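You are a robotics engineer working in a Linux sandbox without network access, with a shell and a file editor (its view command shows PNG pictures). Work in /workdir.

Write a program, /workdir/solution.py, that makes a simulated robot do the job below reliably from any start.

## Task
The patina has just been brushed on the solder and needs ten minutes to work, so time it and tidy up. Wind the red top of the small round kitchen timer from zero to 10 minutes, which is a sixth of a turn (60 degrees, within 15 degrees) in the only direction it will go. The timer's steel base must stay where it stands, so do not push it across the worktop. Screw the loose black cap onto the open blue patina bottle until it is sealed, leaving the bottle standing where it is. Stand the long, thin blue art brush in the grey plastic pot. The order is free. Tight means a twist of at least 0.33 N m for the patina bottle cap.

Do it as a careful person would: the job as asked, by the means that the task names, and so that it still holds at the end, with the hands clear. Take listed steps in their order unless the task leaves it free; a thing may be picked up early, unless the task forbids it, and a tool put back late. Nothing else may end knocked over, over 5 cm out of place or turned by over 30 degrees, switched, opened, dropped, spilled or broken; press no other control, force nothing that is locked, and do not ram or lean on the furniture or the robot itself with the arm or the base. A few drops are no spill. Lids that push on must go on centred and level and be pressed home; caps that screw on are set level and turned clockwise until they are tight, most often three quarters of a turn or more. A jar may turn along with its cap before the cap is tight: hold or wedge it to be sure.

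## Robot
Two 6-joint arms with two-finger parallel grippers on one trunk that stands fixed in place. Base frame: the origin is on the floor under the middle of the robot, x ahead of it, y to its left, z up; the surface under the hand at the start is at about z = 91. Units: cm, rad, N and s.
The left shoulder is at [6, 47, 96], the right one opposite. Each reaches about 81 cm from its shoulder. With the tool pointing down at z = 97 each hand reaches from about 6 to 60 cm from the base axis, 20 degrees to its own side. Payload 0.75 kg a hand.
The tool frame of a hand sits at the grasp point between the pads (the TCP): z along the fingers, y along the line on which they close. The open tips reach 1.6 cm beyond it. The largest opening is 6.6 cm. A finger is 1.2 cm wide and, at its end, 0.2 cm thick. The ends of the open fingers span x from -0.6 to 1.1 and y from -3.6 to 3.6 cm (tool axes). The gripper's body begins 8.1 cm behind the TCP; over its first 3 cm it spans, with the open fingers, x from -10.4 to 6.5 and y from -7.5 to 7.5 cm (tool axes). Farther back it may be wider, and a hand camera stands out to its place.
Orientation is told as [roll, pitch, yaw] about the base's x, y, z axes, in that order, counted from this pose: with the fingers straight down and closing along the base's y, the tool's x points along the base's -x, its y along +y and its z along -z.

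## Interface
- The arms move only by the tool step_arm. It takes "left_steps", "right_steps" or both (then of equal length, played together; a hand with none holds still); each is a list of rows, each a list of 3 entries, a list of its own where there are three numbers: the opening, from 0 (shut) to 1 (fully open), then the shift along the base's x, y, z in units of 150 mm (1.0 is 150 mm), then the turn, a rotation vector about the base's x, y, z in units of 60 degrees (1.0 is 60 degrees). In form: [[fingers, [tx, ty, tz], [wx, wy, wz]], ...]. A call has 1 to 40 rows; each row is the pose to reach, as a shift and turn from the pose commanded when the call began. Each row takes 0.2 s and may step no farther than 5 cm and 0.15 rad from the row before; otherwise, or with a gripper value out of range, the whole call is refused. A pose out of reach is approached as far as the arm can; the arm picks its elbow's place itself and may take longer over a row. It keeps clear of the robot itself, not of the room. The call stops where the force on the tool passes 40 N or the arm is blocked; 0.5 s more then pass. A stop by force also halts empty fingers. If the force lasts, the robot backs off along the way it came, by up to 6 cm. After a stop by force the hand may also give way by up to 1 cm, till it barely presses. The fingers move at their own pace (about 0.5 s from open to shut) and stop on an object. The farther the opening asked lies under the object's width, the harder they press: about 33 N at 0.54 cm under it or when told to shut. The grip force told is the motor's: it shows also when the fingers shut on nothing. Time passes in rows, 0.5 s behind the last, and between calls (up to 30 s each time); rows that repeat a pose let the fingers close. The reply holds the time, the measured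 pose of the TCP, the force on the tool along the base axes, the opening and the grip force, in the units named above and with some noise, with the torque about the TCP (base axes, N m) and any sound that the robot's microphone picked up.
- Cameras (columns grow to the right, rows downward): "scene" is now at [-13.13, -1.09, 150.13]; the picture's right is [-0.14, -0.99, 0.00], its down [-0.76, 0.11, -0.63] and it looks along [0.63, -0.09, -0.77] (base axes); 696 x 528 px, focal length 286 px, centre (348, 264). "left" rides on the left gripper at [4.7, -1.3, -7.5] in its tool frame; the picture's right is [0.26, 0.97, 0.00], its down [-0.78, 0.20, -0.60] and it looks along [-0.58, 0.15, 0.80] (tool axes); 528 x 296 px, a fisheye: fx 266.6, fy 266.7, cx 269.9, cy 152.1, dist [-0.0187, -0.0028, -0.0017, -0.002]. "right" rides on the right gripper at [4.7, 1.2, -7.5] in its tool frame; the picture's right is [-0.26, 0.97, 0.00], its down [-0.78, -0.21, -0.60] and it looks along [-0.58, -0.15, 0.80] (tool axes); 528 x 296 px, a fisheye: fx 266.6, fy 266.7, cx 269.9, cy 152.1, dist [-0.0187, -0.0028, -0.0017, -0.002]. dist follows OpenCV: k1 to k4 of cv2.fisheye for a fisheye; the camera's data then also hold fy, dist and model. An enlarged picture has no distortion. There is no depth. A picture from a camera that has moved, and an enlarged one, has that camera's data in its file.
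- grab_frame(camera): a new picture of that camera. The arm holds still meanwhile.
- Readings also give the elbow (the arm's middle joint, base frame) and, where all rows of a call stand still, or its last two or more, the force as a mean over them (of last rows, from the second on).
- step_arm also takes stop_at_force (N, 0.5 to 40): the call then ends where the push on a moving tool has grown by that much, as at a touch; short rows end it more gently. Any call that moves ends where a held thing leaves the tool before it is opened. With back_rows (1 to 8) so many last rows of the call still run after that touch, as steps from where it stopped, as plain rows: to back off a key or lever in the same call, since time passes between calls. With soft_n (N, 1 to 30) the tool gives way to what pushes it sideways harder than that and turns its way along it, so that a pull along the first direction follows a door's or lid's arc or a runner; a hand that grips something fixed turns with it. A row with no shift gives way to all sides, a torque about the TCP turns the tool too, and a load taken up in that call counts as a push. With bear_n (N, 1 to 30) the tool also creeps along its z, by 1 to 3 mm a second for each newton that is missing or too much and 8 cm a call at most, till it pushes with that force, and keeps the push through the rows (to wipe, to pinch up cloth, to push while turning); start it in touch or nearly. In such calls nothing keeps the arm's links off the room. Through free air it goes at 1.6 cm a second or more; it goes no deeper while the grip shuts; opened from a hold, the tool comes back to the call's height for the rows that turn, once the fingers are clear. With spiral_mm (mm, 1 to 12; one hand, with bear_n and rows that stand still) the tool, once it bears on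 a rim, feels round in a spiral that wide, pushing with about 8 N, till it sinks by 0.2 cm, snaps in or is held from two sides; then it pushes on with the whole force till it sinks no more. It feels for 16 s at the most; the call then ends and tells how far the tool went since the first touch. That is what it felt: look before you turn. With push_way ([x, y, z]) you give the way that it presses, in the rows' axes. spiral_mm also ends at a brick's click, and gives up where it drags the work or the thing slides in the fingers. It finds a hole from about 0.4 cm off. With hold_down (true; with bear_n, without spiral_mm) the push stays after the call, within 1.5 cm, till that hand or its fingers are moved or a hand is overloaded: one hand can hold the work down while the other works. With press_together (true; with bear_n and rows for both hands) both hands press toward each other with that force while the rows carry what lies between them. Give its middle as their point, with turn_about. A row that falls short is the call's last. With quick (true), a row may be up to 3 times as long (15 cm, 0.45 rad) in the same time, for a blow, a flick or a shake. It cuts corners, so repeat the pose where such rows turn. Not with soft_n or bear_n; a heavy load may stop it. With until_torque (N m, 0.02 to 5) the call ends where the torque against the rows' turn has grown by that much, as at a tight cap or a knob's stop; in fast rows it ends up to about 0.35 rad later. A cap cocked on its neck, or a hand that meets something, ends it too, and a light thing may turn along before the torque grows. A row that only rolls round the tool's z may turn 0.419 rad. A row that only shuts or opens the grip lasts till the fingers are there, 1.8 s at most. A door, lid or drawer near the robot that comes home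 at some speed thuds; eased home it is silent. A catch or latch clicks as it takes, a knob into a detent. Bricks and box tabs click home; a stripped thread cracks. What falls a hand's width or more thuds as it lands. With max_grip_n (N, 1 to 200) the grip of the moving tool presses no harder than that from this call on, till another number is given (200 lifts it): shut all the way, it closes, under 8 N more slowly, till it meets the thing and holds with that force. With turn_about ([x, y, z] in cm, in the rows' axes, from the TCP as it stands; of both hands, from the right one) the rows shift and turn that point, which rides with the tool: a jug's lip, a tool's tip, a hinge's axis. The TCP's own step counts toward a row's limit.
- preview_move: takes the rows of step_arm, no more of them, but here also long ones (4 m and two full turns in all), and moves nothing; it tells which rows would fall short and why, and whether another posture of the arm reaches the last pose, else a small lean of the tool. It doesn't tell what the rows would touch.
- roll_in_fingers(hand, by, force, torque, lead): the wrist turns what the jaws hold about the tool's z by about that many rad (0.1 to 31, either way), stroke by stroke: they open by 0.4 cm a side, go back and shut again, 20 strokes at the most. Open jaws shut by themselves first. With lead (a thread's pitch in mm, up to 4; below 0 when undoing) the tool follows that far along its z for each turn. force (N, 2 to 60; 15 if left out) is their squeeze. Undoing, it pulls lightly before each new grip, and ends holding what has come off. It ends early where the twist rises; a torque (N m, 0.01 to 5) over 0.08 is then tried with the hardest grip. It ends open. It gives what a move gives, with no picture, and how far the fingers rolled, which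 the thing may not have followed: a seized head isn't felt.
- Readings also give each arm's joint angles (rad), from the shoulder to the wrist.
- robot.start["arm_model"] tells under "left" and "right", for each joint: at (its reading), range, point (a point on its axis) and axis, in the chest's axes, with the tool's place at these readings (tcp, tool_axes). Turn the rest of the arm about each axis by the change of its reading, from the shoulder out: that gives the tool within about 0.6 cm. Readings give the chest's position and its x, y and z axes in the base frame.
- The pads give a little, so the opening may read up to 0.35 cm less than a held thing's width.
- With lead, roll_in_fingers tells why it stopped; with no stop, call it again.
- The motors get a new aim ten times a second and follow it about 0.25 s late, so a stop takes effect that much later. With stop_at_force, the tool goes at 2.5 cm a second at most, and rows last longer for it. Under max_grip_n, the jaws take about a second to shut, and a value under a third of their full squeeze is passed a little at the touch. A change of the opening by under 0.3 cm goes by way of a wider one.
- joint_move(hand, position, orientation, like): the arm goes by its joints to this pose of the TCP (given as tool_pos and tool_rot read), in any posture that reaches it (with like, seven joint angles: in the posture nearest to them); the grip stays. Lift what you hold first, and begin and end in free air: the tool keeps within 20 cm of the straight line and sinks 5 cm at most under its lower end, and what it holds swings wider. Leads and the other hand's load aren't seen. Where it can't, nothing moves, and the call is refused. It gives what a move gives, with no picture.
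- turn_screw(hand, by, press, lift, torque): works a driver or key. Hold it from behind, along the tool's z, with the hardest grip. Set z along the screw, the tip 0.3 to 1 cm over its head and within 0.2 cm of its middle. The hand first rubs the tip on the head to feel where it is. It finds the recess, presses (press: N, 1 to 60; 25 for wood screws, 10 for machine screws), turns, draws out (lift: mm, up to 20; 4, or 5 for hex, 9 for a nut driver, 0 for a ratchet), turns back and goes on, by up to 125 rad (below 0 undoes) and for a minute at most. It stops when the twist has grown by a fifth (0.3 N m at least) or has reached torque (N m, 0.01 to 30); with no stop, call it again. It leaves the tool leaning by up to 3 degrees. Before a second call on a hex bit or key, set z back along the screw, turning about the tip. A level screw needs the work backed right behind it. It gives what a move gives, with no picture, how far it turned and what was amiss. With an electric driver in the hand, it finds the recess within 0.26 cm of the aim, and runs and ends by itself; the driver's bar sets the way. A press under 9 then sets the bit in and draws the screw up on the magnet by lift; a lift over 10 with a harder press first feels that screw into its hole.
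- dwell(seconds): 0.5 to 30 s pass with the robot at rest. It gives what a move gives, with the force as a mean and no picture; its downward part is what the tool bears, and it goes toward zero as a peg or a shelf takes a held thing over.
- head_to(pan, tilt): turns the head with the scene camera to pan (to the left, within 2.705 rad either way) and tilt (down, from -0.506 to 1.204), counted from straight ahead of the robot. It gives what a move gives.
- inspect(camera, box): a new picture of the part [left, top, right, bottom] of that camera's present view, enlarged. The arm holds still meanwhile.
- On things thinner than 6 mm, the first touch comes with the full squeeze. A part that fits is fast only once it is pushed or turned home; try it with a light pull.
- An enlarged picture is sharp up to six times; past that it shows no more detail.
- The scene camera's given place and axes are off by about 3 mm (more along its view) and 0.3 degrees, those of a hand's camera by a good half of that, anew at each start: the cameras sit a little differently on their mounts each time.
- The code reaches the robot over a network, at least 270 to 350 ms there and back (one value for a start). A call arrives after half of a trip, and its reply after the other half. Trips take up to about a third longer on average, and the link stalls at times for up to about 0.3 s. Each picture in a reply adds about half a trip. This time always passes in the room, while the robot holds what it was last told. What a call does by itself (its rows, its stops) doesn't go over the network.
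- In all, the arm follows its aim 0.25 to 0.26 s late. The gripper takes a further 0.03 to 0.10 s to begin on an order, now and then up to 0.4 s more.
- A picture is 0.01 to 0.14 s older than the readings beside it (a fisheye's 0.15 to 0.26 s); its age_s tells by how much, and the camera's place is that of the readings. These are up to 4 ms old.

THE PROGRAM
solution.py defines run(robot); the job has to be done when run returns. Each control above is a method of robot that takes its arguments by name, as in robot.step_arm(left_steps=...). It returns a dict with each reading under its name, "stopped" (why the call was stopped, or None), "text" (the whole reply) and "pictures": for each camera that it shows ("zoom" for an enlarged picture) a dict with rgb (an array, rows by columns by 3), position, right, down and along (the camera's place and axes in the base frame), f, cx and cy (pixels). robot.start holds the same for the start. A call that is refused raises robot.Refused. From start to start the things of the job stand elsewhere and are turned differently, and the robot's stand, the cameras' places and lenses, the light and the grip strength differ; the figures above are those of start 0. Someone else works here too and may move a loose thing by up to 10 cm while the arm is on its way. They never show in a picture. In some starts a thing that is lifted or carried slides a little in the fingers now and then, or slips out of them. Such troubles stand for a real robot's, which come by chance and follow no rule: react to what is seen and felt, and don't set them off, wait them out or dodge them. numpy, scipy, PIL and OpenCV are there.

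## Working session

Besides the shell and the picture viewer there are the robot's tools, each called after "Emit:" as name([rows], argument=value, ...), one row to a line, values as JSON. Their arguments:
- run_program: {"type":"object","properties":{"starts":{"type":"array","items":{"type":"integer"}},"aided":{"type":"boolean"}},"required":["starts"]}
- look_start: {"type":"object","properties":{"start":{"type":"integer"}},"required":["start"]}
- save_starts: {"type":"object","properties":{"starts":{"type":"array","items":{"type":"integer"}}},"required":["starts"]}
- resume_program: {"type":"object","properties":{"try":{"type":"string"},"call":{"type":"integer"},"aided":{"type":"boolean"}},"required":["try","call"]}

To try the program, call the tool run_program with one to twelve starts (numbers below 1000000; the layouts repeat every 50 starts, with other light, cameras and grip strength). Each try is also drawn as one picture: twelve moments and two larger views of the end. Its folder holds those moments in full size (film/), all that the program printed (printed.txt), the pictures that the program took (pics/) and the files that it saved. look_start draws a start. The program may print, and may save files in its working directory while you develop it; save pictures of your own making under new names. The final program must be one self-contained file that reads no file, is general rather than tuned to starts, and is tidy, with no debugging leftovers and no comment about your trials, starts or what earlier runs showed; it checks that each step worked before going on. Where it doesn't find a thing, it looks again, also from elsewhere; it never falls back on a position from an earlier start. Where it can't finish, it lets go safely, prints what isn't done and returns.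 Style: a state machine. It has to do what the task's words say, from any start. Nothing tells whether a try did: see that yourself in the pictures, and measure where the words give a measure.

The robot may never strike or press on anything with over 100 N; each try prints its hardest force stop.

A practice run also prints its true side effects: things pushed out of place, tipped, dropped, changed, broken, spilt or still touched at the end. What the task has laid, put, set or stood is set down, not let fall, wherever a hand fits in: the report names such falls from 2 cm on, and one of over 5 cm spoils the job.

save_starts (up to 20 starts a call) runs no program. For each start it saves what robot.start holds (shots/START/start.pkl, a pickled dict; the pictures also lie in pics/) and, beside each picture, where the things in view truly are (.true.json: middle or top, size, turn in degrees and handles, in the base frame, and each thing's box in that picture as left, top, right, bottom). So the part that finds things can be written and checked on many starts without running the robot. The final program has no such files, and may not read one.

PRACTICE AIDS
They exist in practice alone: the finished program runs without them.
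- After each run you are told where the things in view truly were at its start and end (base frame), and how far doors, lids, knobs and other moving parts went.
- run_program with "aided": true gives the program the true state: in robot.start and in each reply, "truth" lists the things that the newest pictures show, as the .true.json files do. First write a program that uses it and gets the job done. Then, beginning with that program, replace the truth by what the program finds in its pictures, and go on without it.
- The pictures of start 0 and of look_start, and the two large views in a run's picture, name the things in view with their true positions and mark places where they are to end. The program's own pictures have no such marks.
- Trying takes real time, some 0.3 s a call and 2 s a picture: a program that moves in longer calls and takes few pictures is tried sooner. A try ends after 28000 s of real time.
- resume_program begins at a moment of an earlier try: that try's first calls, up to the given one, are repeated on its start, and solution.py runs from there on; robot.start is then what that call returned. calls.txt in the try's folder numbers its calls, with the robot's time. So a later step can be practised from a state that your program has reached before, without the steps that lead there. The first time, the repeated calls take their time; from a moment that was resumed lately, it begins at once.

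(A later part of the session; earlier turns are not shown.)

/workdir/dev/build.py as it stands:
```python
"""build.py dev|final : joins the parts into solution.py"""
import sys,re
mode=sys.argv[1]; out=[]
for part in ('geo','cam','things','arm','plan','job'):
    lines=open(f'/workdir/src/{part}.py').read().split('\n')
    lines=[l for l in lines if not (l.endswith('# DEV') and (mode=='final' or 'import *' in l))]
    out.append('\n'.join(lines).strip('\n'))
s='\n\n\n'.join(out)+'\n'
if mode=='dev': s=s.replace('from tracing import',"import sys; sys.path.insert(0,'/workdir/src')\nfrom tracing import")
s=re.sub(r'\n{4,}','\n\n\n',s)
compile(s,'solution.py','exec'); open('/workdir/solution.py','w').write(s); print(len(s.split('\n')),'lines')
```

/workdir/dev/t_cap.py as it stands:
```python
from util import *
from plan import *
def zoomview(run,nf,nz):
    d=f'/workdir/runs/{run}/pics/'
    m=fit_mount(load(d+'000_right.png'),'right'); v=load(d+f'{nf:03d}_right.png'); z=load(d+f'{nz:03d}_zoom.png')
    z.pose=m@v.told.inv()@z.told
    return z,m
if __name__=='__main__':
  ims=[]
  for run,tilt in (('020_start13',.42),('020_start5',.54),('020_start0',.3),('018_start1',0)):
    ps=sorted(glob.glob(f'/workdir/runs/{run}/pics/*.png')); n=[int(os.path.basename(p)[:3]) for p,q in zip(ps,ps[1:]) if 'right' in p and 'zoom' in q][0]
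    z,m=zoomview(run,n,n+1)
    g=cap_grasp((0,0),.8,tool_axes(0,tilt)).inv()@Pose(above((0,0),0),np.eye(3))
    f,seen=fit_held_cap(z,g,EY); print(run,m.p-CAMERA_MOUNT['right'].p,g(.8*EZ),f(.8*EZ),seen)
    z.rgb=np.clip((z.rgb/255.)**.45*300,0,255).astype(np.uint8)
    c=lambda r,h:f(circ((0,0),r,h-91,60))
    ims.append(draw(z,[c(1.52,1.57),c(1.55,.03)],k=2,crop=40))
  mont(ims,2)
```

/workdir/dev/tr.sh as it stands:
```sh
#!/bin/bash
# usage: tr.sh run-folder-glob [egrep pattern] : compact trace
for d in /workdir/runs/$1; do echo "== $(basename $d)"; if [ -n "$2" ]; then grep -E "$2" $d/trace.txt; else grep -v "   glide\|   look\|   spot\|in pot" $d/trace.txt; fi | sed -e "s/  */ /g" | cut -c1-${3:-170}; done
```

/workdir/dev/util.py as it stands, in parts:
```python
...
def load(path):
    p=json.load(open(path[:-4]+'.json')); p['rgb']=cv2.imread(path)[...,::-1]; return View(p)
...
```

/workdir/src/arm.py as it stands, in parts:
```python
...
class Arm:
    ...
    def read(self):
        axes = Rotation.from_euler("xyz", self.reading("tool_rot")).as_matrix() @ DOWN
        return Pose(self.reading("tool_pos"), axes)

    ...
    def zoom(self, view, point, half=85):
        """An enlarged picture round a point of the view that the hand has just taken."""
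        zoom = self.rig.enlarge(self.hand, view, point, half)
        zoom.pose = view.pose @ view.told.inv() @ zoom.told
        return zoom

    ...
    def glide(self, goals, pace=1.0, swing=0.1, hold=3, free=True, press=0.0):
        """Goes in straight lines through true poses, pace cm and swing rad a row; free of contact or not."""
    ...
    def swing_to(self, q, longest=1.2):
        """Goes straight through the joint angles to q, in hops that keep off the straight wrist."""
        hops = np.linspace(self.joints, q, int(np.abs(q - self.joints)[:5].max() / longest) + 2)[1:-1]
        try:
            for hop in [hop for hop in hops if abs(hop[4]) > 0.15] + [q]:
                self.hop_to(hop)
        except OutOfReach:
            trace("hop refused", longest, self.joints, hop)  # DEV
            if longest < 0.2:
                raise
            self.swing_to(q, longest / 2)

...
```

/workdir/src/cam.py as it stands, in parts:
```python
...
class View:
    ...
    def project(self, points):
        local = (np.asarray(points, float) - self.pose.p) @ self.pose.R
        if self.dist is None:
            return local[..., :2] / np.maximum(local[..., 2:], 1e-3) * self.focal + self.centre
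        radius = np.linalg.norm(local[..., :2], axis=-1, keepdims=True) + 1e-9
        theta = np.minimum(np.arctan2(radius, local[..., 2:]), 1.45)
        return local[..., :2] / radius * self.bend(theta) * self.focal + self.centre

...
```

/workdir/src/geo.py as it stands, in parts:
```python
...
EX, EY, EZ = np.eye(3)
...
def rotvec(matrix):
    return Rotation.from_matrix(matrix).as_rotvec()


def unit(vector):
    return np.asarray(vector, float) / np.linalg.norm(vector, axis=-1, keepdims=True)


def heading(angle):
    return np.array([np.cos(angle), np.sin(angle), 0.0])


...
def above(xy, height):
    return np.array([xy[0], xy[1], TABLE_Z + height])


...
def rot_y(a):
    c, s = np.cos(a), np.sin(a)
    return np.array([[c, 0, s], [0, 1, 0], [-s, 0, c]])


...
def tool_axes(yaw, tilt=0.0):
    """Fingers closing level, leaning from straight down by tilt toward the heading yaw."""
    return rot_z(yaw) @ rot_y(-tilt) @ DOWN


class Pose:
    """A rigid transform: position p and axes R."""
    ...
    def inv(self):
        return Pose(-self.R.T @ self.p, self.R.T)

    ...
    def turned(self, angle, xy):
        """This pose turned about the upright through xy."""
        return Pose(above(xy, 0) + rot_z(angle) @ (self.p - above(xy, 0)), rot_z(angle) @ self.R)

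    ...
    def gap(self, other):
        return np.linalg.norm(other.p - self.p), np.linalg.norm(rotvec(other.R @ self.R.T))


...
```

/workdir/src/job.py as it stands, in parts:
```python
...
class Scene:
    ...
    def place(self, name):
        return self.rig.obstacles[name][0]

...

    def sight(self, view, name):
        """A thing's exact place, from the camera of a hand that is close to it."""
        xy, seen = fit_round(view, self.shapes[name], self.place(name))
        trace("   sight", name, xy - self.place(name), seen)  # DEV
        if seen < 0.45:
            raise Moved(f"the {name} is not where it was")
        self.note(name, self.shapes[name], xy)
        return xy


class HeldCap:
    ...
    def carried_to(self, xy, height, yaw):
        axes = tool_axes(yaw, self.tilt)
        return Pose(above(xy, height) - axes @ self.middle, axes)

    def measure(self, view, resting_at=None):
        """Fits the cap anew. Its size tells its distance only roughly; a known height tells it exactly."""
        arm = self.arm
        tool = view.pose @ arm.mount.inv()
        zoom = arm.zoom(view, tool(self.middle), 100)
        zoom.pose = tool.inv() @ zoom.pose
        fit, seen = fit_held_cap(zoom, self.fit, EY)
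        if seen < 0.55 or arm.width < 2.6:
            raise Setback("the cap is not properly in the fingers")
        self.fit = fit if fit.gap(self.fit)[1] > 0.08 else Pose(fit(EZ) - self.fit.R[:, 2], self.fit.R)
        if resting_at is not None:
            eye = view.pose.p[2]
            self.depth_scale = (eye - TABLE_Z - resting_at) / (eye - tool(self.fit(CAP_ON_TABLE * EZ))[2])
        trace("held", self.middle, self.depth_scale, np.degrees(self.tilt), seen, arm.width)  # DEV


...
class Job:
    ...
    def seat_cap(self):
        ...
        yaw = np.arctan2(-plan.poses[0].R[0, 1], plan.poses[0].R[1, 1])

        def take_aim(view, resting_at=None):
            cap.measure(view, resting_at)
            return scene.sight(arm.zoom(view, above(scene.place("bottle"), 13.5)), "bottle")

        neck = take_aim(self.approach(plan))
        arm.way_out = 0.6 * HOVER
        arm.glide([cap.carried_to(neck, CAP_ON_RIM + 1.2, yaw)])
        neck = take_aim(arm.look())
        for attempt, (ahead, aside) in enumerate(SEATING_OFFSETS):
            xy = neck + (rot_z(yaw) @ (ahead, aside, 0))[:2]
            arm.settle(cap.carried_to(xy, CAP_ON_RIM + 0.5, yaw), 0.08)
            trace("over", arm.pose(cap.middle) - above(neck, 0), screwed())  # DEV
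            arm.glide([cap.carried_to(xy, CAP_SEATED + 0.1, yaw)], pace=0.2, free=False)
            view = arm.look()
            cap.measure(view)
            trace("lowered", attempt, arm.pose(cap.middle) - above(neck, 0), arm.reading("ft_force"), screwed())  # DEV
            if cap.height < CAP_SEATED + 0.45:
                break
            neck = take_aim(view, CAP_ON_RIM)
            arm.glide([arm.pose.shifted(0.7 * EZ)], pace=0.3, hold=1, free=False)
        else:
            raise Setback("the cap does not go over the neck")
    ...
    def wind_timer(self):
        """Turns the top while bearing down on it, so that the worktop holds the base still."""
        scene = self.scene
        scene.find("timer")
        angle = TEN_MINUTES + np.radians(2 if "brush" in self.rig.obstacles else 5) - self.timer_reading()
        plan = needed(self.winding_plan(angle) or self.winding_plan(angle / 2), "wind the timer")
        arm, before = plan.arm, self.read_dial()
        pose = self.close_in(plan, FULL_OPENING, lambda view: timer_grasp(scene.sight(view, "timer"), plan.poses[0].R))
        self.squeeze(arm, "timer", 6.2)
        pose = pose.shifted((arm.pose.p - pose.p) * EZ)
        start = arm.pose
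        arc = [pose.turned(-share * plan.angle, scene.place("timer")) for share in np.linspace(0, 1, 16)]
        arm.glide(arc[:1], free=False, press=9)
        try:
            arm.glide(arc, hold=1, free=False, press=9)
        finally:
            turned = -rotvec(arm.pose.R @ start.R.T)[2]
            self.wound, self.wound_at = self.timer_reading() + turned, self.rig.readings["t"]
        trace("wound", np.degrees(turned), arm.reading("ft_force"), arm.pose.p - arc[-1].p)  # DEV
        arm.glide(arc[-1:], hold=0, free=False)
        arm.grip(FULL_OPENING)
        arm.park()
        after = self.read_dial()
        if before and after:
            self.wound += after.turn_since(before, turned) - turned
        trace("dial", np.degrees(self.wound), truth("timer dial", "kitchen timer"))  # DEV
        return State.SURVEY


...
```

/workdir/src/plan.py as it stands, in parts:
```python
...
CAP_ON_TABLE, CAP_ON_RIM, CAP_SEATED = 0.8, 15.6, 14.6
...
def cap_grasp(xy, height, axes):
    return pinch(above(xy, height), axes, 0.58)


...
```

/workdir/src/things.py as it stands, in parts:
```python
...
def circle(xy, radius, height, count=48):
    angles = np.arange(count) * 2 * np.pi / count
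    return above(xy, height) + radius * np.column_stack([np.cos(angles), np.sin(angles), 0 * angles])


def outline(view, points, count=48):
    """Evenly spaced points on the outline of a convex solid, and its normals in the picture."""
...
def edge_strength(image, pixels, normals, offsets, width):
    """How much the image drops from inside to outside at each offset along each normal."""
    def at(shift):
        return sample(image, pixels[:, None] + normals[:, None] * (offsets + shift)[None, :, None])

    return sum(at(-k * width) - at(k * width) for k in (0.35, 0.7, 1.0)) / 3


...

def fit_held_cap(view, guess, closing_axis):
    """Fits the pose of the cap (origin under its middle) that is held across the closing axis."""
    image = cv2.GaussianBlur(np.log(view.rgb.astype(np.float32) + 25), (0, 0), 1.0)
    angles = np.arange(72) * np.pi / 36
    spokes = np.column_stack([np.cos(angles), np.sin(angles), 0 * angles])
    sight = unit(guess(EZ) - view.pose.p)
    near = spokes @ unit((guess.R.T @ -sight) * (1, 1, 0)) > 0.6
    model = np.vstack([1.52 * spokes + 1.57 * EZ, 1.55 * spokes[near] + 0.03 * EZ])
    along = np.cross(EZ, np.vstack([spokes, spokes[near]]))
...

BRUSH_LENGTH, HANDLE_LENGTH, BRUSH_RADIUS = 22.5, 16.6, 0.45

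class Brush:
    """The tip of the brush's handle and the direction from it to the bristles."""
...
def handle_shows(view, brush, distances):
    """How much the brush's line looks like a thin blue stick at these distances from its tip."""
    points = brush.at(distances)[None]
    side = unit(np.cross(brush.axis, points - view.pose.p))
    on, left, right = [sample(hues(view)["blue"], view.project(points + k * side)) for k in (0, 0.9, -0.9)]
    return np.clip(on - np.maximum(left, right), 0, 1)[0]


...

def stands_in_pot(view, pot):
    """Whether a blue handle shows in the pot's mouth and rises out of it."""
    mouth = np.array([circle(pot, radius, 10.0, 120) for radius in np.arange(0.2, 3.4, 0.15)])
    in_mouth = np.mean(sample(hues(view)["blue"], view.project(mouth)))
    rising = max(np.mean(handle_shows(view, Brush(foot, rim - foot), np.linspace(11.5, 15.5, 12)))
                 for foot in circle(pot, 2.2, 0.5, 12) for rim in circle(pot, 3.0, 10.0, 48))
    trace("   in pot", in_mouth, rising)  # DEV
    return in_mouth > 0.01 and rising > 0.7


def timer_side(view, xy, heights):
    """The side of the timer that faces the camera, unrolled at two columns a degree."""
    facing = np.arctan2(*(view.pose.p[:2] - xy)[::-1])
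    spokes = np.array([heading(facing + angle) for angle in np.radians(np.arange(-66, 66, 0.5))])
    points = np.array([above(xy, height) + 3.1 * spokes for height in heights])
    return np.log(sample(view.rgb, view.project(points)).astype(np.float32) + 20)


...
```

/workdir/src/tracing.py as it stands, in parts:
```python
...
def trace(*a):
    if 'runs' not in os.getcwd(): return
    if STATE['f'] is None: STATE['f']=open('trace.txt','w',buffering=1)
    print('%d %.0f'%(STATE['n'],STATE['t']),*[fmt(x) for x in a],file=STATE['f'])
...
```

Emit:
run_program(starts=[5,7,13,22,34], aided=true)

```text
start 5: the program ran to its end; ended at 287 s after 226 calls; force stops 0; side effects: none; picture: runs/025_start5/film.png
truly, at the start (base frame, cm): timer dial middle [27.6, 5.9, 95.8], turned to 0.0 degrees (shut 0.0, open 355.0); patina bottle middle [49.5, -6.8, 98.4], turned -45.0 degrees; patina brush middle [63.0, 38.5, 91.5], turned -2.0 degrees; brush pot top [41.8, 21.0, 91.4], turned -50.0 degrees; kitchen timer middle [27.6, 5.9, 92.7], turned 25.0 degrees; brush pot middle [41.8, 21.0, 96.0], turned -50.0 degrees; patina bottle cap middle [37.0, -25.0, 91.8], turned -90.0 degrees; heart suncatcher middle [54.3, 17.0, 91.2], turned -82.0 degrees; leaf suncatcher middle [56.9, 28.5, 91.2], turned -96.0 degrees; supply unit drawer middle [46.4, 13.0, 78.8], slid to 0.0 (shut 0.0, open 47.5)
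truly, at the end (base frame, cm): timer dial middle [27.6, 5.9, 95.8], turned to 58.8 degrees (shut 0.0, open 355.0); patina bottle middle [49.5, -6.8, 98.4], turned -45.0 degrees; patina brush middle [44.8, 21.0, 101.3], turned -9.0 degrees; brush pot top [41.8, 21.0, 91.4], turned -50.0 degrees; kitchen timer middle [27.6, 5.9, 92.7], turned 23.0 degrees; grinder switch middle [50.9, 74.4, 95.7], turned to -7.0 degrees (shut -7.0, open 7.0); patina bottle cap middle [37.1, -24.9, 91.8], turned -96.0 degrees; brush pot middle [41.8, 21.0, 96.0], turned -50.0 degrees
truly, parts that move: timer dial turns from 0 (shut) to 355 (open) degrees: 0 at the start, 0 to 60.6 on the way, 58.8 at the end; supply unit drawer slides from 0 (shut) to 475 (open) mm: 0 at the start, 0 to 0 on the way, 0 at the end; towel unit drawer slides from 0 (shut) to 475 (open) mm: 0 at the start, 0 to 0 on the way, 0 at the end; grinder switch turns from -7 (shut) to 7 (open) degrees: -7 at the start, -7 to -7 on the way, -7 at the end; spray trigger turns from 0 (shut) to 20 (open) degrees: -0 at the start, -0 to -0 on the way, -0 at the end; light box power button slides from 0 (shut) to 2 (open) mm: -0 at the start, -0 to -0 on the way, -0 at the end; top tool unit drawer slides from 0 (shut) to 475 (open) mm: 0 at the start, 0 to 0 on the way, 0 at the end
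SEAT_CAP: the bottle is not where it was
SEAT_CAP: the bottle is not where it was
SEAT_CAP: the bottle is not where it was
SEAT_CAP: the bottle is not where it was
SEAT_CAP: the bottle is not where it was
Not done: cap

start 7: the program ran to its end; ended at 381 s after 287 calls; force stops 0; side effects: none; picture: runs/025_start7/film.png
truly, at the start (base frame, cm): timer dial middle [41.6, 6.4, 95.8], turned to 0.0 degrees (shut 0.0, open 355.0); patina bottle middle [30.3, -19.4, 98.4], turned -127.0 degrees; patina brush middle [63.0, 43.5, 91.5], turned -2.0 degrees; brush pot top [31.6, 41.5, 91.4], turned 165.0 degrees; kitchen timer middle [41.6, 6.4, 92.7], turned 72.0 degrees; brush pot middle [31.6, 41.5, 96.0], turned 165.0 degrees; heart suncatcher middle [54.3, 22.0, 91.2], turned -82.0 degrees; patina bottle cap middle [37.0, -20.0, 91.8], turned -90.0 degrees; leaf suncatcher middle [56.9, 33.5, 91.2], turned -96.0 degrees; supply unit drawer middle [46.4, 18.0, 78.8], slid to 0.0 (shut 0.0, open 47.5); bluebird suncatcher middle [66.3, -53.2, 92.3], turned -88.0 degrees
truly, at the end (base frame, cm): timer dial middle [41.4, 6.6, 95.8], turned to 57.6 degrees (shut 0.0, open 355.0); patina bottle middle [30.4, -20.0, 98.4], turned -147.0 degrees; patina brush middle [32.9, 38.8, 101.3], turned -66.0 degrees; brush pot top [31.6, 41.5, 91.4], turned 165.0 degrees; kitchen timer middle [41.4, 6.6, 92.7], turned 69.0 degrees; brush pot middle [31.6, 41.5, 96.0], turned 165.0 degrees; patina bottle cap middle [30.4, -20.0, 105.4], turned -84.0 degrees; grinder switch middle [50.9, 79.4, 95.7], turned to -7.0 degrees (shut -7.0, open 7.0)
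truly, parts that move: timer dial turns from 0 (shut) to 355 (open) degrees: 0 at the start, 0 to 59.3 on the way, 57.6 at the end; supply unit drawer slides from 0 (shut) to 475 (open) mm: 0 at the start, 0 to 0 on the way, 0 at the end; grinder switch turns from -7 (shut) to 7 (open) degrees: -7 at the start, -7 to -7 on the way, -7 at the end; towel unit drawer slides from 0 (shut) to 475 (open) mm: 0 at the start, 0 to 0 on the way, 0 at the end; spray trigger turns from 0 (shut) to 20 (open) degrees: -0 at the start, -0 to -0 on the way, -0 at the end; light box power button slides from 0 (shut) to 2 (open) mm: -0 at the start, -0 to -0 on the way, -0 at the end; top tool unit drawer slides from 0 (shut) to 475 (open) mm: 0 at the start, 0 to 0 on the way, 0 at the end
SEAT_CAP: the bottle is not where it was
SEAT_CAP: the bottle is not where it was
SEAT_CAP: the bottle is not where it was
SEAT_CAP: the bottle is not where it was
The cap is tight at 0.65 N m

start 13: the program ran to its end; ended at 447 s after 318 calls; force stops 0; side effects: none; picture: runs/025_start13/film.png
truly, at the start (base frame, cm): timer dial middle [28.2, 1.4, 95.8], turned to 0.0 degrees (shut 0.0, open 355.0); patina bottle middle [44.2, -6.2, 98.4], turned -170.0 degrees; patina brush middle [63.0, 38.5, 91.5], turned -2.0 degrees; brush pot top [43.5, 12.7, 91.4], turned -9.0 degrees; kitchen timer middle [28.2, 1.4, 92.7], turned -20.0 degrees; brush pot middle [43.5, 12.7, 96.0], turned -9.0 degrees; patina bottle cap middle [37.0, -25.0, 91.8], turned -90.0 degrees; heart suncatcher middle [54.3, 17.0, 91.2], turned -82.0 degrees; leaf suncatcher middle [56.9, 28.5, 91.2], turned -96.0 degrees; supply unit drawer middle [46.4, 13.0, 78.8], slid to 0.0 (shut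 0.0, open 47.5); bluebird suncatcher middle [66.3, -58.2, 92.3], turned -88.0 degrees
truly, at the end (base frame, cm): timer dial middle [28.1, 1.3, 95.8], turned to 56.4 degrees (shut 0.0, open 355.0); patina bottle middle [43.9, -6.3, 98.4], turned -178.0 degrees; patina brush middle [45.7, 14.7, 101.3], turned 42.0 degrees; brush pot top [43.5, 12.7, 91.4], turned -10.0 degrees; kitchen timer middle [28.1, 1.3, 92.7], turned -24.0 degrees; grinder switch middle [50.9, 74.4, 95.7], turned to -7.0 degrees (shut -7.0, open 7.0)
truly, parts that move: timer dial turns from 0 (shut) to 355 (open) degrees: 0 at the start, 0 to 59.2 on the way, 56.4 at the end; supply unit drawer slides from 0 (shut) to 475 (open) mm: 0 at the start, 0 to 0 on the way, 0 at the end; grinder switch turns from -7 (shut) to 7 (open) degrees: -7 at the start, -7 to -7 on the way, -7 at the end; towel unit drawer slides from 0 (shut) to 475 (open) mm: 0 at the start, 0 to 0 on the way, 0 at the end; spray trigger turns from 0 (shut) to 20 (open) degrees: -0 at the start, -0 to -0 on the way, -0 at the end; light box power button slides from 0 (shut) to 2 (open) mm: -0 at the start, -0 to -0 on the way, -0 at the end; top tool unit drawer slides from 0 (shut) to 475 (open) mm: 0 at the start, 0 to 0 on the way, 0 at the end
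SEAT_CAP: the bottle is not where it was
SEAT_CAP: the bottle is not where it was
SEAT_CAP: the bottle is not where it was
SEAT_CAP: the bottle is not where it was
The cap is tight at 0.62 N m

start 22: the program ran to its end; ended at 384 s after 283 calls; force stops 0; side effects: none; picture: runs/025_start22/film.png
truly, at the start (base frame, cm): timer dial middle [37.9, 3.5, 95.8], turned to 0.0 degrees (shut 0.0, open 355.0); patina bottle middle [36.5, -3.8, 98.4], turned -177.0 degrees; patina brush middle [63.0, 38.5, 91.5], turned -2.0 degrees; brush pot top [36.9, 36.4, 91.4], turned 90.0 degrees; kitchen timer middle [37.9, 3.5, 92.7], turned -177.0 degrees; brush pot middle [36.9, 36.4, 96.0], turned 90.0 degrees; patina bottle cap middle [37.0, -25.0, 91.8], turned -90.0 degrees; heart suncatcher middle [54.3, 17.0, 91.2], turned -82.0 degrees; leaf suncatcher middle [56.9, 28.5, 91.2], turned -96.0 degrees; supply unit drawer middle [46.4, 13.0, 78.8], slid to 0.0 (shut 0.0, open 47.5); bluebird suncatcher middle [66.3, -58.2, 92.3], turned -88.0 degrees
truly, at the end (base frame, cm): timer dial middle [37.9, 3.6, 95.8], turned to 60.3 degrees (shut 0.0, open 355.0); patina bottle middle [36.6, -4.0, 98.4], turned 164.0 degrees; patina brush middle [39.8, 35.7, 101.3], turned -6.0 degrees; brush pot top [36.9, 36.4, 91.4], turned 90.0 degrees; kitchen timer middle [37.9, 3.6, 92.7], turned -177.0 degrees; brush pot middle [36.9, 36.4, 96.0], turned 90.0 degrees; grinder switch middle [50.9, 74.4, 95.7], turned to -7.0 degrees (shut -7.0, open 7.0)
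truly, parts that move: timer dial turns from 0 (shut) to 355 (open) degrees: 0 at the start, 0 to 62 on the way, 60.3 at the end; supply unit drawer slides from 0 (shut) to 475 (open) mm: 0 at the start, 0 to 0 on the way, 0 at the end; grinder switch turns from -7 (shut) to 7 (open) degrees: -7 at the start, -7 to -7 on the way, -7 at the end; towel unit drawer slides from 0 (shut) to 475 (open) mm: 0 at the start, 0 to 0 on the way, 0 at the end; spray trigger turns from 0 (shut) to 20 (open) degrees: -0 at the start, -0 to -0 on the way, -0 at the end; top tool unit drawer slides from 0 (shut) to 475 (open) mm: 0 at the start, 0 to 0 on the way, 0 at the end; light box power button slides from 0 (shut) to 2 (open) mm: -0 at the start, -0 to -0 on the way, -0 at the end; diamond bit turns from 0 (shut) to 360 (open) degrees: 0 at the start, 0 to 0 on the way, 0 at the end
SEAT_CAP: the bottle is not where it was
SEAT_CAP: the bottle is not where it was
The cap is tight at 0.58 N m

start 34: the program ran to its end; ended at 340 s after 233 calls; force stops 0; side effects: none; picture: runs/025_start34/film.png
truly, at the start (base frame, cm): timer dial middle [56.7, -9.9, 95.8], turned to 0.0 degrees (shut 0.0, open 355.0); patina bottle middle [31.5, -38.6, 98.4], turned 54.0 degrees; patina brush middle [68.0, 23.5, 91.5], turned -2.0 degrees; brush pot top [38.1, 21.5, 91.4], turned 51.0 degrees; kitchen timer middle [56.7, -9.9, 92.7], turned -26.0 degrees; brush pot middle [38.1, 21.5, 96.0], turned 51.0 degrees; patina bottle cap middle [42.0, -40.0, 91.8], turned -90.0 degrees; grinder switch middle [55.9, 59.4, 95.7], turned to -7.0 degrees (shut -7.0, open 7.0); blue glass with a burr middle [63.6, 66.5, 100.1], turned -80.0 degrees; top tool unit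 drawer middle [51.2, 48.0, 78.5], slid to 0.0 (shut 0.0, open 47.5)
truly, at the end (base frame, cm): timer dial middle [56.6, -9.9, 95.8], turned to 61.8 degrees (shut 0.0, open 355.0); patina bottle middle [31.0, -38.6, 98.4], turned 44.0 degrees; patina brush middle [60.1, 21.1, 91.5], turned -6.0 degrees; brush pot top [38.1, 21.5, 91.4], turned 51.0 degrees; kitchen timer middle [56.6, -9.9, 92.7], turned -26.0 degrees; patina bottle cap middle [31.0, -38.6, 105.4], turned -17.0 degrees; grinder switch middle [55.9, 59.4, 95.7], turned to -7.0 degrees (shut -7.0, open 7.0); brush pot middle [38.1, 21.5, 96.0], turned 51.0 degrees; blue glass with a burr middle [63.6, 66.5, 100.1], turned -80.0 degrees
truly, parts that move: timer dial turns from 0 (shut) to 355 (open) degrees: 0 at the start, 0 to 63.4 on the way, 61.8 at the end; grinder switch turns from -7 (shut) to 7 (open) degrees: -7 at the start, -7 to -7 on the way, -7 at the end; top tool unit drawer slides from 0 (shut) to 475 (open) mm: 0 at the start, 0 to 0 on the way, 0 at the end; towel unit drawer slides from 0 (shut) to 475 (open) mm: 0 at the start, 0 to 0 on the way, 0 at the end; supply unit drawer slides from 0 (shut) to 475 (open) mm: 0 at the start, 0 to 0 on the way, 0 at the end; diamond bit turns from 0 (shut) to 360 (open) degrees: 0 at the start, 0 to 0 on the way, 0 at the end; spray trigger turns from 0 (shut) to 20 (open) degrees: -0 at the start, -0 to -0 on the way, -0 at the end; light box power button slides from 0 (shut) to 2 (open) mm: -0 at the start, -0 to -0 on the way, -0 at the end
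SEAT_CAP: the bottle is not where it was
The cap is tight at 0.57 N m
FETCH_BRUSH: the brush is not where it was
```

```bash
cd /workdir && bash dev/tr.sh '025*' "over|lowered|SETB|!|MOVED|refused|held brush| in \[|dial [0-9]" 130
```

```text
== 025_start13
28 36 closed in [0.03 -0.07 0.02]
46 56 SETBACK SEAT_CAP the bottle is not where it was
69 86 over [0.04 0.02 16.28] (rel 0 [-0.1 -0.1 16.5] b [44.2 -6.2 98.4 -170 0])
72 89 lowered 0 [0.09 0.05 15.33] [3.1 3.9 3.2] (rel 0 [-0.1 -0.1 15.6] b [44.2 -6.2 98.4 -170 0])
74 89 SETBACK SEAT_CAP the bottle is not where it was
96 120 over [-0.01 0.02 16.17] (rel 0 [0.1 0.1 16.1] b [44.2 -6.2 98.4 -170 0])
99 123 lowered 0 [-0.02 -0.02 15.65] [7.6 8.8 9.6] (rel 0 [0.1 0.1 15.6] b [44.2 -6.2 98.4 -170 0])
101 123 SETBACK SEAT_CAP the bottle is not where it was
119 144 SETBACK SEAT_CAP the bottle is not where it was
142 175 over [-0.05 -0.09 16.18] (rel 0 [0 -0.1 16.2] b [44.2 -6.2 98.4 -170 0])
145 178 lowered 0 [-0.13 0.06 14.7] [10.9 13.1 8.3] (rel 0 [0.1 0 14.7] b [44 -6.1 98.4 -170 0])
199 269 closed in [-0.12 0.02 0.03]
256 361 closed in [0.02 0.05 0.03]
266 375 held brush [13.55 0.16 -1.3] None ((brush [46.2 15.1 114.4 41 70]))
270 384 in [0.04 0.09 0.08] ((brush [45.2 14.3 102.1 42 70]) (pot [43.5 12.7 96 -10 0]))
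298 421 closed in [-0.04 0.08 -0.07]
308 440 dial 60.50 ((dial [28.1 1.3 95.8 57 0]) (timer [28.1 1.3 92.7 -24 0]))
== 025_start22
25 29 closed in [-0.05 0.05 -0.12]
45 54 over [-0.06 -0.01 16.14] (rel 0 [-0.2 -0.1 16.2] b [36.5 -3.8 98.4 -177 0])
48 57 lowered 0 [-0.04 -0.11 15.49] [-9.6 -13.4 -7.3] (rel 0 [-0.1 -0.2 15.6] b [36.5 -3.8 98.4 -177 0])
50 57 SETBACK SEAT_CAP the bottle is not where it was
69 81 over [-0.04 0.01 16.11] (rel 0 [0 0 16.1] b [36.5 -3.8 98.4 -177 0])
72 84 lowered 0 [0.02 0.02 15.41] [2.9 2.9 4.7] (rel 0 [0 0 15.4] b [36.5 -3.8 98.4 -177 0])
74 84 SETBACK SEAT_CAP the bottle is not where it was
96 114 over [-0.08 -0.12 16.11] (rel 0 [0 0 15.8] b [36.5 -3.8 98.4 -177 0])
99 117 lowered 0 [-0.05 -0.03 14.91] [2.6 4 3.3] (rel 0 [-0.1 -0.1 14.7] b [36.7 -3.6 98.4 -177 1])
154 202 closed in [0 0.02 0.08]
209 289 closed in [0.07 0.09 -0.27]
213 297 hop refused 1.20 [0.02 0.03 1.41 -0.45 0.42 0.54] [-0.13 -0.21 1.88 -0.87 -0.42 0.96]
213 297 hop refused 0.60 [0.02 0.03 1.41 -0.45 0.42 0.54] [-0.17 -0.28 2.02 -1.01 -0.69 1.1]
213 297 hop refused 0.30 [0.02 0.03 1.41 -0.45 0.42 0.54] [-0.13 -0.2 1.87 -0.87 -0.41 0.96]
227 312 held brush [13.18 0.08 -2.87] [12.99 0.08 -2.46] ((brush [41 36.8 114.9 7 80]))
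231 320 in [0.11 0.06 0.08] ((brush [39.4 37 102.2 6 80]) (pot [36.9 36.4 96 90 0]))
261 360 closed in [-0.05 0.07 -0.11]
270 378 dial 61.50 ((dial [37.9 3.6 95.8 60.9 0]) (timer [37.9 3.6 92.7 -177 0]))
== 025_start34
24 29 closed in [0.01 -0 0.1]
42 50 SETBACK SEAT_CAP the bottle is not where it was
61 75 over [-0.04 0.03 16.09] (rel 0 [-0.1 0 16.3] b [31.5 -38.6 98.4 54 0])
64 78 lowered 0 [0.01 -0.04 14.76] [-0.8 -1.2 -4.2] (rel 0 [0 0 14.9] b [31.5 -38.6 98.4 54 0])
88 122 closed in [-0.04 -0 0]
102 148 hop refused 1.20 [0.85 -0.34 1.95 -0.06 0.69 0.01] [1.34 0.63 1.22 0.48 -0.52 -0.51]
103 151 hop refused 0.60 [1.01 -0.04 1.71 0.12 0.29 -0.16] [1.34 0.63 1.22 0.48 -0.52 -0.51]
123 180 closed in [0.07 -0.02 -0.04]
162 240 closed in [0.07 0.02 -0.03]
187 282 SETBACK FETCH_BRUSH the brush is not where it was
212 315 closed in [-0.08 -0.07 0.1]
221 333 dial 62.00 ((dial [56.6 -9.9 95.8 62.5 0]) (timer [56.6 -9.9 92.7 -26 0]))
== 025_start5
27 34 closed in [0.03 0.01 0.02]
46 55 SETBACK SEAT_CAP the bottle is not where it was
66 78 SETBACK SEAT_CAP the bottle is not where it was
86 100 SETBACK SEAT_CAP the bottle is not where it was
108 129 over [0.05 0.02 16.07] (rel 0 [-0.1 -0.1 16.2] b [49.5 -6.8 98.4 -45 0])
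111 132 lowered 0 [0.07 0.04 15.47] [10.8 9.4 10] (rel 0 [-0.1 -0.1 15.7] b [49.5 -6.8 98.4 -45 0])
113 132 SETBACK SEAT_CAP the bottle is not where it was
128 149 SETBACK SEAT_CAP the bottle is not where it was
163 200 closed in [0.02 0.03 -0.07]
172 211 held brush [13.2 0.21 -2.65] [14.71 0.23 1.07] ((brush [44.4 19 115.9 -4 87]))
176 222 in [-0.1 -0.06 0.26] ((brush [40.5 21.5 103.8 -16 85]) (pot [41.8 21 96 -50 0]))
205 260 closed in [0.06 -0.04 0.03]
215 280 dial 61.50 ((dial [27.6 5.9 95.8 59.5 0]) (timer [27.6 5.9 92.7 23 0]))
== 025_start7
30 34 closed in [0.05 -0.11 -0.04]
48 54 SETBACK SEAT_CAP the bottle is not where it was
66 75 SETBACK SEAT_CAP the bottle is not where it was
84 96 SETBACK SEAT_CAP the bottle is not where it was
102 116 SETBACK SEAT_CAP the bottle is not where it was
124 147 over [0.04 -0.01 16.22] (rel 0 [0 0 16.3] b [30.3 -19.4 98.4 -127 0])
127 150 lowered 0 [0.02 0.02 14.72] [7.8 5.9 6.6] (rel 0 [0 0 14.8] b [30.3 -19.4 98.4 -127 0])
181 231 closed in [0.09 -0.02 -0.02]
225 296 closed in [-0.06 -0.03 0.05]
235 311 held brush [13.16 0.29 -2.48] [13.74 0.3 -2.65] ((brush [32.5 38.2 114.2 -70 70]))
239 319 in [0.07 0.08 -0.07] ((brush [32.4 39.7 102.4 -70 70]) (pot [31.6 41.5 96 165 0]))
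267 355 closed in [0.01 -0.04 -0.17]
277 374 dial 62.00 ((dial [41.4 6.6 95.8 58.3 0]) (timer [41.4 6.6 92.7 69 0]))
```

```bash
cd /workdir && bash dev/tr.sh '025_start[57]' "sight bo| held \[" 70 | head -44 | paste - - ; bash dev/tr.sh 025_start34 "in pot|brush|MOVED" 150 | tail -14; ls runs/025_start34/pics | grep left.png | tr '\n' ' '
```

```text
== 025_start5	30 36 held [0.18 0.01 1.36] 1.00 30.82 0.74 2.91
33 39 held [0.13 -0 1.48] 1.00 30.82 0.83 2.91	41 51 held [0.13 0 1.46] 1.00 30.82 0.69 2.92
42 51 sight bottle [-0.01 0.05] 0.57	45 55 held [0.12 -0 1.48] 1.00 30.82 0.73 2.92
46 55 sight bottle [-0.01 0.03] 0.44	54 64 held [0.16 -0.02 1.78] 1.00 30.82 0.81 2.91
61 74 held [0.26 -0.01 1.72] 1.00 30.82 0.73 2.91	62 74 sight bottle [0 0.06] 0.55
65 78 held [0.23 -0.01 1.69] 1.00 30.82 0.74 2.91	66 78 sight bottle [-0.03 0.02] 0.44
74 87 held [0.18 -0.02 1.81] 1.00 30.82 0.83 2.91	81 96 held [0.26 -0.01 1.73] 1.00 30.82 0.72 2.91
82 96 sight bottle [-0.01 0.06] 0.55	85 100 held [0.27 -0.01 1.75] 1.00 30.82 0.76 2.91
86 100 sight bottle [-0.01 0] 0.43	94 109 held [0.3 -0.02 2.11] 1.00 30.82 0.81 2.91
101 119 held [0.43 -0.03 1.96] 1.00 30.82 0.69 2.91	102 119 sight bottle [-0.01 0.05] 0.52
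105 123 held [0.4 -0.02 1.95] 1.00 30.82 0.69 2.91	106 123 sight bottle [-0.01 0.02] 0.45
111 132 held [0.42 -0.02 1.96] 1.00 30.82 0.71 2.91	112 132 held [0.52 0 1.75] 0.98 30.82 0.74 2.91
113 132 sight bottle [0.03 0.04] 0.40	121 141 held [0.48 -0 1.91] 0.98 35.40 0.78 2.91
127 149 held [0.73 0 1.87] 0.98 35.40 0.68 2.91	128 149 sight bottle [-0.01 0.05] 0.41
== 025_start7	33 35 held [-0.06 0.01 1.43] 0.98 30.60 0.80 2.93
36 38 held [0.11 0.03 1.19] 0.98 30.60 0.87 2.93	43 50 held [0.07 0.03 1.28] 0.98 30.60 0.73 2.93
44 50 sight bottle [0.02 -0.03] 0.57	47 54 held [0.05 0.04 1.26] 0.98 30.60 0.78 2.93
48 54 sight bottle [0 0] 0.41	55 62 held [0.12 0.05 1.17] 0.98 30.60 0.95 2.93
61 71 held [0.08 0.02 1.27] 0.98 30.60 0.76 2.93	62 71 sight bottle [0.02 -0.04] 0.58
65 75 held [0.1 0.04 1.31] 0.98 30.60 0.77 2.93	66 75 sight bottle [-0 -0] 0.45
73 83 held [0.13 0.06 1.19] 0.98 30.60 0.95 2.93	79 92 held [0.11 0.03 1.3] 0.98 30.60 0.73 2.93
80 92 sight bottle [0.02 -0.04] 0.58	83 96 held [0.12 0.04 1.29] 0.98 30.60 0.79 2.93
== 025_start34
15 8 in pot 0.04 0.35
154 221 in pot 0.04 0.34
181 258 in pot 0.04 0.35
181 258 plan reach the brush left 1.22 [0.48 0.65 1.04 -0.35 0.91 -2.61] tilt 0.60 {cost:1.22 distance:12.00}
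187 282 brush ([-6.91 -2.56 0] -0.09) 8.40
187 282 SETBACK FETCH_BRUSH the brush is not where it was
199 288 in pot 0.05 0.91
199 288 survey {timer:[56.96 -9.74] pot:[38.3 21.51] bottle:[30.98 -37.99] brush:[38.3 21.51]} True ([60.52 21.08 91.45] [1 -0.1 0])
231 333 in pot 0.05 0.92
231 333 survey {timer:[56.91 -9.72] pot:[38.28 21.51] bottle:[30.98 -37.99] brush:[38.28 21.51]} True ([60.53 21.08 91.45] [1 -0.1 0])
000_left.png 118_left.png 121_left.png 127_left.png 130_left.png 213_left.png 216_left.png 
```

```bash
cd /workdir && python3 - <<'E'
s=open('src/things.py').read()
a=s.index('def fit_held_cap('); b=s.index('BRUSH_LENGTH, HANDLE')
s=s[:a]+'''def fit_held_cap(view, guess, swivel):
    """Fits the pose of the held cap (origin under its middle) in the tool's frame; it may swivel by so much."""
    image = cv2.GaussianBlur(np.sqrt(view.rgb.astype(np.float32) + 10) / 4, (0, 0), 1.0)
    spokes = np.array([heading(angle) for angle in np.arange(72) * np.pi / 36])
    sight = unit(guess(EZ) - view.pose.p)
    facing = spokes @ unit((guess.R.T @ -sight) * (1, 1, 0))
    top, bottom = spokes[facing < (1.1 if swivel else -0.4)], spokes[facing > 0.5]
    model = np.vstack([1.48 * top + 1.58 * EZ, 1.54 * bottom + 0.03 * EZ])
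    along = np.cross(EZ, np.vstack([top, bottom]))
    per_cm = view.focal[0] / np.linalg.norm(guess(EZ) - view.pose.p)

    def moved(pose, x):
        axes = rot_y(x[3]) @ pose.R
        return Pose(pose(EZ) + x[0] * np.cross(sight, EY) + x[1] * EY + x[2] * sight - axes[:, 2], axes)

    pose = guess
    for reach, counts in (((0.9, 0.45, 0.6, 0), (37, 19, 7, 1)), ((0.08, 0.06, 0.3, swivel), (9, 7, 9, 11)),
                          ((0.03, 0.02, 0.12, 0.3 * swivel), (13, 7, 13, 9))):
        shifts = np.stack(np.meshgrid(*[np.linspace(-r, r, n) for r, n in zip(reach, counts)]), -1).reshape(-1, 4)
        pixels = view.project(pose(model))
        normals = unit((view.project(pose(model + 0.02 * along)) - pixels)[:, ::-1] * (1, -1))
        slope = np.column_stack([np.sum((view.project(moved(pose, step)(model)) - pixels) * normals, axis=1)
                                 for step in np.eye(4) * 0.02]) / 0.02
        wanted = slope @ shifts.T
        offsets = np.linspace(-1, 1, 201) * np.abs(wanted).max()
        width = max(0.045, reach[0] / 12) * per_cm
        strength = np.linalg.norm(edge_strength(image, pixels, normals, offsets, width), axis=-1)
        index = np.round(wanted / (offsets[1] - offsets[0])).astype(int) + 100
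        scores = np.take_along_axis(np.sqrt(strength), index, axis=1)
        best = np.argmax(scores.sum(axis=0))
        pose = moved(pose, shifts[best])
    return pose, float(np.mean(scores[:, best] > 0.4))


'''+s[b:]
open('src/things.py','w').write(s)
E
cat > dev/t_cap2.py <<'E'
from t_cap import *
for run,tilt in (('025_start7',.534),('025_start13',.42),('025_start22',0),('025_start34',0),('020_start0',.3),('018_start1',0),('025_start5',.538)):
    ps=sorted(glob.glob(f'/workdir/runs/{run}/pics/*.png')); ns=[int(os.path.basename(p)[:3]) for p,q in zip(ps,ps[1:]) if 'right' in p and 'zoom' in q]
    if run=='025_start7': ns=ns[1:]
    H=[l.split('held')[1].replace('[','').replace(']','').split() for l in open(f'/workdir/runs/{run}/trace.txt') if ' held [' in l]
    if run.startswith('025'): tilt=np.radians(float(H[0][4]))
    g=cap_grasp((0,0),.8,tool_axes(0,tilt)).inv()@Pose(above((0,0),0),np.eye(3)); out=[]
    for n in ns[:min(9,len(H))]:
        z,m=zoomview(run,n,n+1); f,seen=fit_held_cap(z,g,0); f2,s2=fit_held_cap(z,g,.2)
        out.append('%.2f(%.0f,%.1f)'%(np.linalg.norm(f(.8*EZ)-m.p),np.degrees(rotvec(f2.R@g.R.T)[1]),seen))
    print(run,'%.2f prior %.2f:'%(tilt,np.linalg.norm(g(.8*EZ)-m.p)),*out)
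E
python3 dev/t_cap2.py; bash dev/tr.sh '025*' " held \[" 70 | grep -A1 ==
```

```text
== 025_start13
31 37 held [0.17 -0.01 1.34] 0.99 23.98 0.78 2.95
--
== 025_start22
28 31 held [0.27 -0.03 1.08] 1.00 16.87 0.81 2.92
--
== 025_start34
27 31 held [0.31 0.01 1.12] 0.98 0.06 0.78 2.92
--
== 025_start5
30 36 held [0.18 0.01 1.36] 1.00 30.82 0.74 2.91
--
== 025_start7
33 35 held [-0.06 0.01 1.43] 0.98 30.60 0.80 2.93Traceback (most recent call last):
  File "/workdir/dev/t_cap2.py", line 9, in <module>
    z,m=zoomview(run,n,n+1); f,seen=fit_held_cap(z,g,0); f2,s2=fit_held_cap(z,g,.2)
        ~~~~~~~~^^^^^^^^^^^
  File "/workdir/dev/t_cap.py", line 5, in zoomview
    m=fit_mount(load(d+'000_right.png'),'right'); v=load(d+f'{nf:03d}_right.png'); z=load(d+f'{nz:03d}_zoom.png')
                                                                                     ~~~~^^^^^^^^^^^^^^^^^^^^^^^^
  File "/workdir/dev/util.py", line 6, in load
    p=json.load(open(path[:-4]+'.json')); p['rgb']=cv2.imread(path)[...,::-1]; return View(p)
                ~~~~^^^^^^^^^^^^^^^^^^^
FileNotFoundError: [Errno 2] No such file or directory: '/workdir/runs/025_start7/pics/037_zoom.json'
```

```bash
cd /workdir && sed -i "s/ns=\[int(os.path.basename(p)\[:3\]) for/ns=[(int(os.path.basename(p)[:3]),int(os.path.basename(q)[:3])) for/; s/zoomview(run,n,n+1)/zoomview(run,*n)/" dev/t_cap2.py && python3 dev/t_cap2.py
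```

```text
025_start7 0.53 prior 9.71: 9.66(1,0.9) 9.90(0,1.0) 9.92(1,1.0) 9.90(0,1.0) 9.85(0,1.0) 9.90(1,1.0) 9.90(0,1.0) 9.85(0,1.0) 9.90(0,1.0)
025_start13 0.42 prior 9.98: 10.20(-1,1.0) 10.23(-1,1.0) 10.25(1,1.0) 10.23(0,1.0) 10.10(-1,1.0) 10.25(1,1.0) 10.25(1,1.0) 10.25(1,1.0) 10.10(-1,1.0)
025_start22 0.29 prior 9.98: 9.90(1,1.0) 9.91(1,1.0) 9.91(1,1.0) 9.88(1,1.0) 9.91(1,1.0) 9.91(1,1.0) 9.93(1,1.0) 9.90(1,1.0) 9.93(1,1.0)
025_start34 0.00 prior 9.75: 9.91(-1,0.9) 9.95(-1,0.9) 9.95(1,1.0) 9.95(1,1.0) 10.01(-3,1.0) 9.95(1,1.0) 9.93(1,1.0) 9.35(2,0.9)
020_start0 0.30 prior 9.89: 9.96(1,1.0) 9.94(1,1.0) 9.92(1,1.0)
018_start1 0.00 prior 9.69: 9.74(2,1.0) 9.74(-1,1.0) 9.77(-1,1.0)
025_start5 0.54 prior 9.92: 9.87(-1,1.0) 10.10(-1,1.0) 10.10(0,1.0) 10.10(0,1.0) 10.14(0,1.0) 10.26(1,1.0) 10.24(0,1.0) 10.14(0,1.0) 10.26(1,1.0)
```

```bash
cd /workdir && python3 - <<'E'
s=open('src/things.py').read()
a=s.index('def stands_in_pot('); b=s.index('def timer_side')
s=s[:a]+'''def stands_in_pot(view, pot):
    """Whether a blue handle shows inside the pot's mouth and goes on out of it."""
    distances = np.concatenate([np.linspace(8.3, 10.3, 8), np.linspace(11.5, 15.5, 8)])
    shows = max(handle_shows(view, Brush(foot, rim - foot), distances).reshape(2, 8).mean(axis=1).min()
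                for foot in circle(pot, 2.2, 0.5, 12) for rim in circle(pot, 3.0, 10.0, 48)
                if np.linalg.norm((rim - foot)[:2]) > 3.5)
    trace("   in pot", shows)  # DEV
    stands_in_pot.info = shows  # DEV
    return shows > 0.5


'''+s[b:]
open('src/things.py','w').write(s)
s=open('src/job.py').read()
s=s.replace('''        fit, seen = fit_held_cap(zoom, self.fit, EY)
''','''        swivelled = fit_held_cap(zoom, self.fit, 0.2)[0]
        self.fit, seen = fit_held_cap(zoom, swivelled if swivelled.gap(self.fit)[1] > 0.065 else self.fit, 0.0)
''').replace('''        self.fit = fit if fit.gap(self.fit)[1] > 0.08 else Pose(fit(EZ) - self.fit.R[:, 2], self.fit.R)
''','')
s=s.replace('''    def sight(self, view, name):
        """A thing's exact place, from the camera of a hand that is close to it."""''','''    def sight(self, view, name, least=0.45):
        """A thing's exact place, from a close view that shows at least this share of its outline."""''').replace("        if seen < 0.45:\n            raise Moved","        if seen < least:\n            raise Moved")
s=s.replace('''above(scene.place("bottle"), 13.5)), "bottle")''','''above(scene.place("bottle"), 13.5)), "bottle", 0.28)''')
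s=s.replace('''        arm.glide([cap.carried_to(neck, CAP_ON_RIM + 1.2, yaw)])
''','''        arm.glide([cap.carried_to(neck, CAP_ON_RIM + 1.5, yaw)])
''')
s=s.replace('''            arm.glide([cap.carried_to(xy, CAP_SEATED + 0.1, yaw)], pace=0.2, free=False)
''','''            seated = cap.carried_to(xy, CAP_SEATED + 0.1, yaw)
            arm.glide([seated], pace=0.2, free=False)
            if cap.height > CAP_SEATED + 0.3:
                arm.glide([seated.turned(min(plan.back, 0.2), xy), seated], swing=0.05, free=False, press=3)
''')
s=s.replace('np.radians(2 if "brush" in self.rig.obstacles else 5)','np.radians(3 if "brush" in self.rig.obstacles else 6)')
open('src/job.py','w').write(s)
s=open('src/arm.py').read()
s=s.replace("if longest < 0.2:","if longest < 0.1:")
open('src/arm.py','w').write(s)
E
python3 dev/build.py dev; cat > dev/t_pot.py <<'E'
from util import *
import re
for d in sorted(glob.glob('/workdir/runs/02[05]*')):
    xy=np.array(re.findall(r'pot:\[(\S+) (\S+)\]',open(d+'/trace.txt').read())[-1],float); out=[]
    for p in sorted(glob.glob(d+'/pics/*zoom.png')):
        j=json.load(open(p[:-4]+'.json')); v=above(xy,11)-j['position']
        if np.linalg.norm(np.cross(unit(v),j['along']))<0.02 and j['f']>1300: stands_in_pot(load(p),xy); out.append(round(float(stands_in_pot.info),2))
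    print(d[-12:],out)
E
python3 dev/t_pot.py
```

```text
1771 lines
s/020_start0 []
/020_start13 []
s/020_start5 []
s/020_start7 []
/025_start13 []
/025_start22 []
/025_start34 []
s/025_start5 []
s/025_start7 []
```

```bash
cd /workdir && python3 - <<'E'
s=open('dev/t_pot.py').read()
s=s.replace("np.linalg.norm(np.cross(unit(v),j['along']))<0.02 and j['f']>1300","j['f']>1200 and abs(v@j['right']/(v@j['along'])*j['f']+j['cx']-348)<15 and abs(v@j['down']/(v@j['along'])*j['f']+j['cy']-264)<15")
open('dev/t_pot.py','w').write(s)
E
python3 dev/t_pot.py
```

```text
s/020_start0 [0.0, 0.0, 0.0, 0.0, 1.0, 1.0]
/020_start13 [0.02, 0.02, 0.02, 0.01, 0.02, 0.02, 0.0, 0.98, 0.97]
s/020_start5 [0.02, 0.02, 0.02, 0.02, 0.02, 0.02, 0.87, 0.88]
s/020_start7 [0.0, 0.0, 0.0, 0.0, 0.0, 0.0, 0.0, 0.0, 0.0, 0.0, 0.0, 0.0]
/025_start13 [0.02, 0.02, 0.0, 0.99, 0.98]
/025_start22 [0.01, 0.01, 0.91, 0.91]
/025_start34 [0.03, 0.02, 0.03, 0.04, 0.04]
s/025_start5 [0.02, 0.01, 0.88, 0.88]
s/025_start7 [0.0, 0.0, 0.0, 0.99, 0.99]
```

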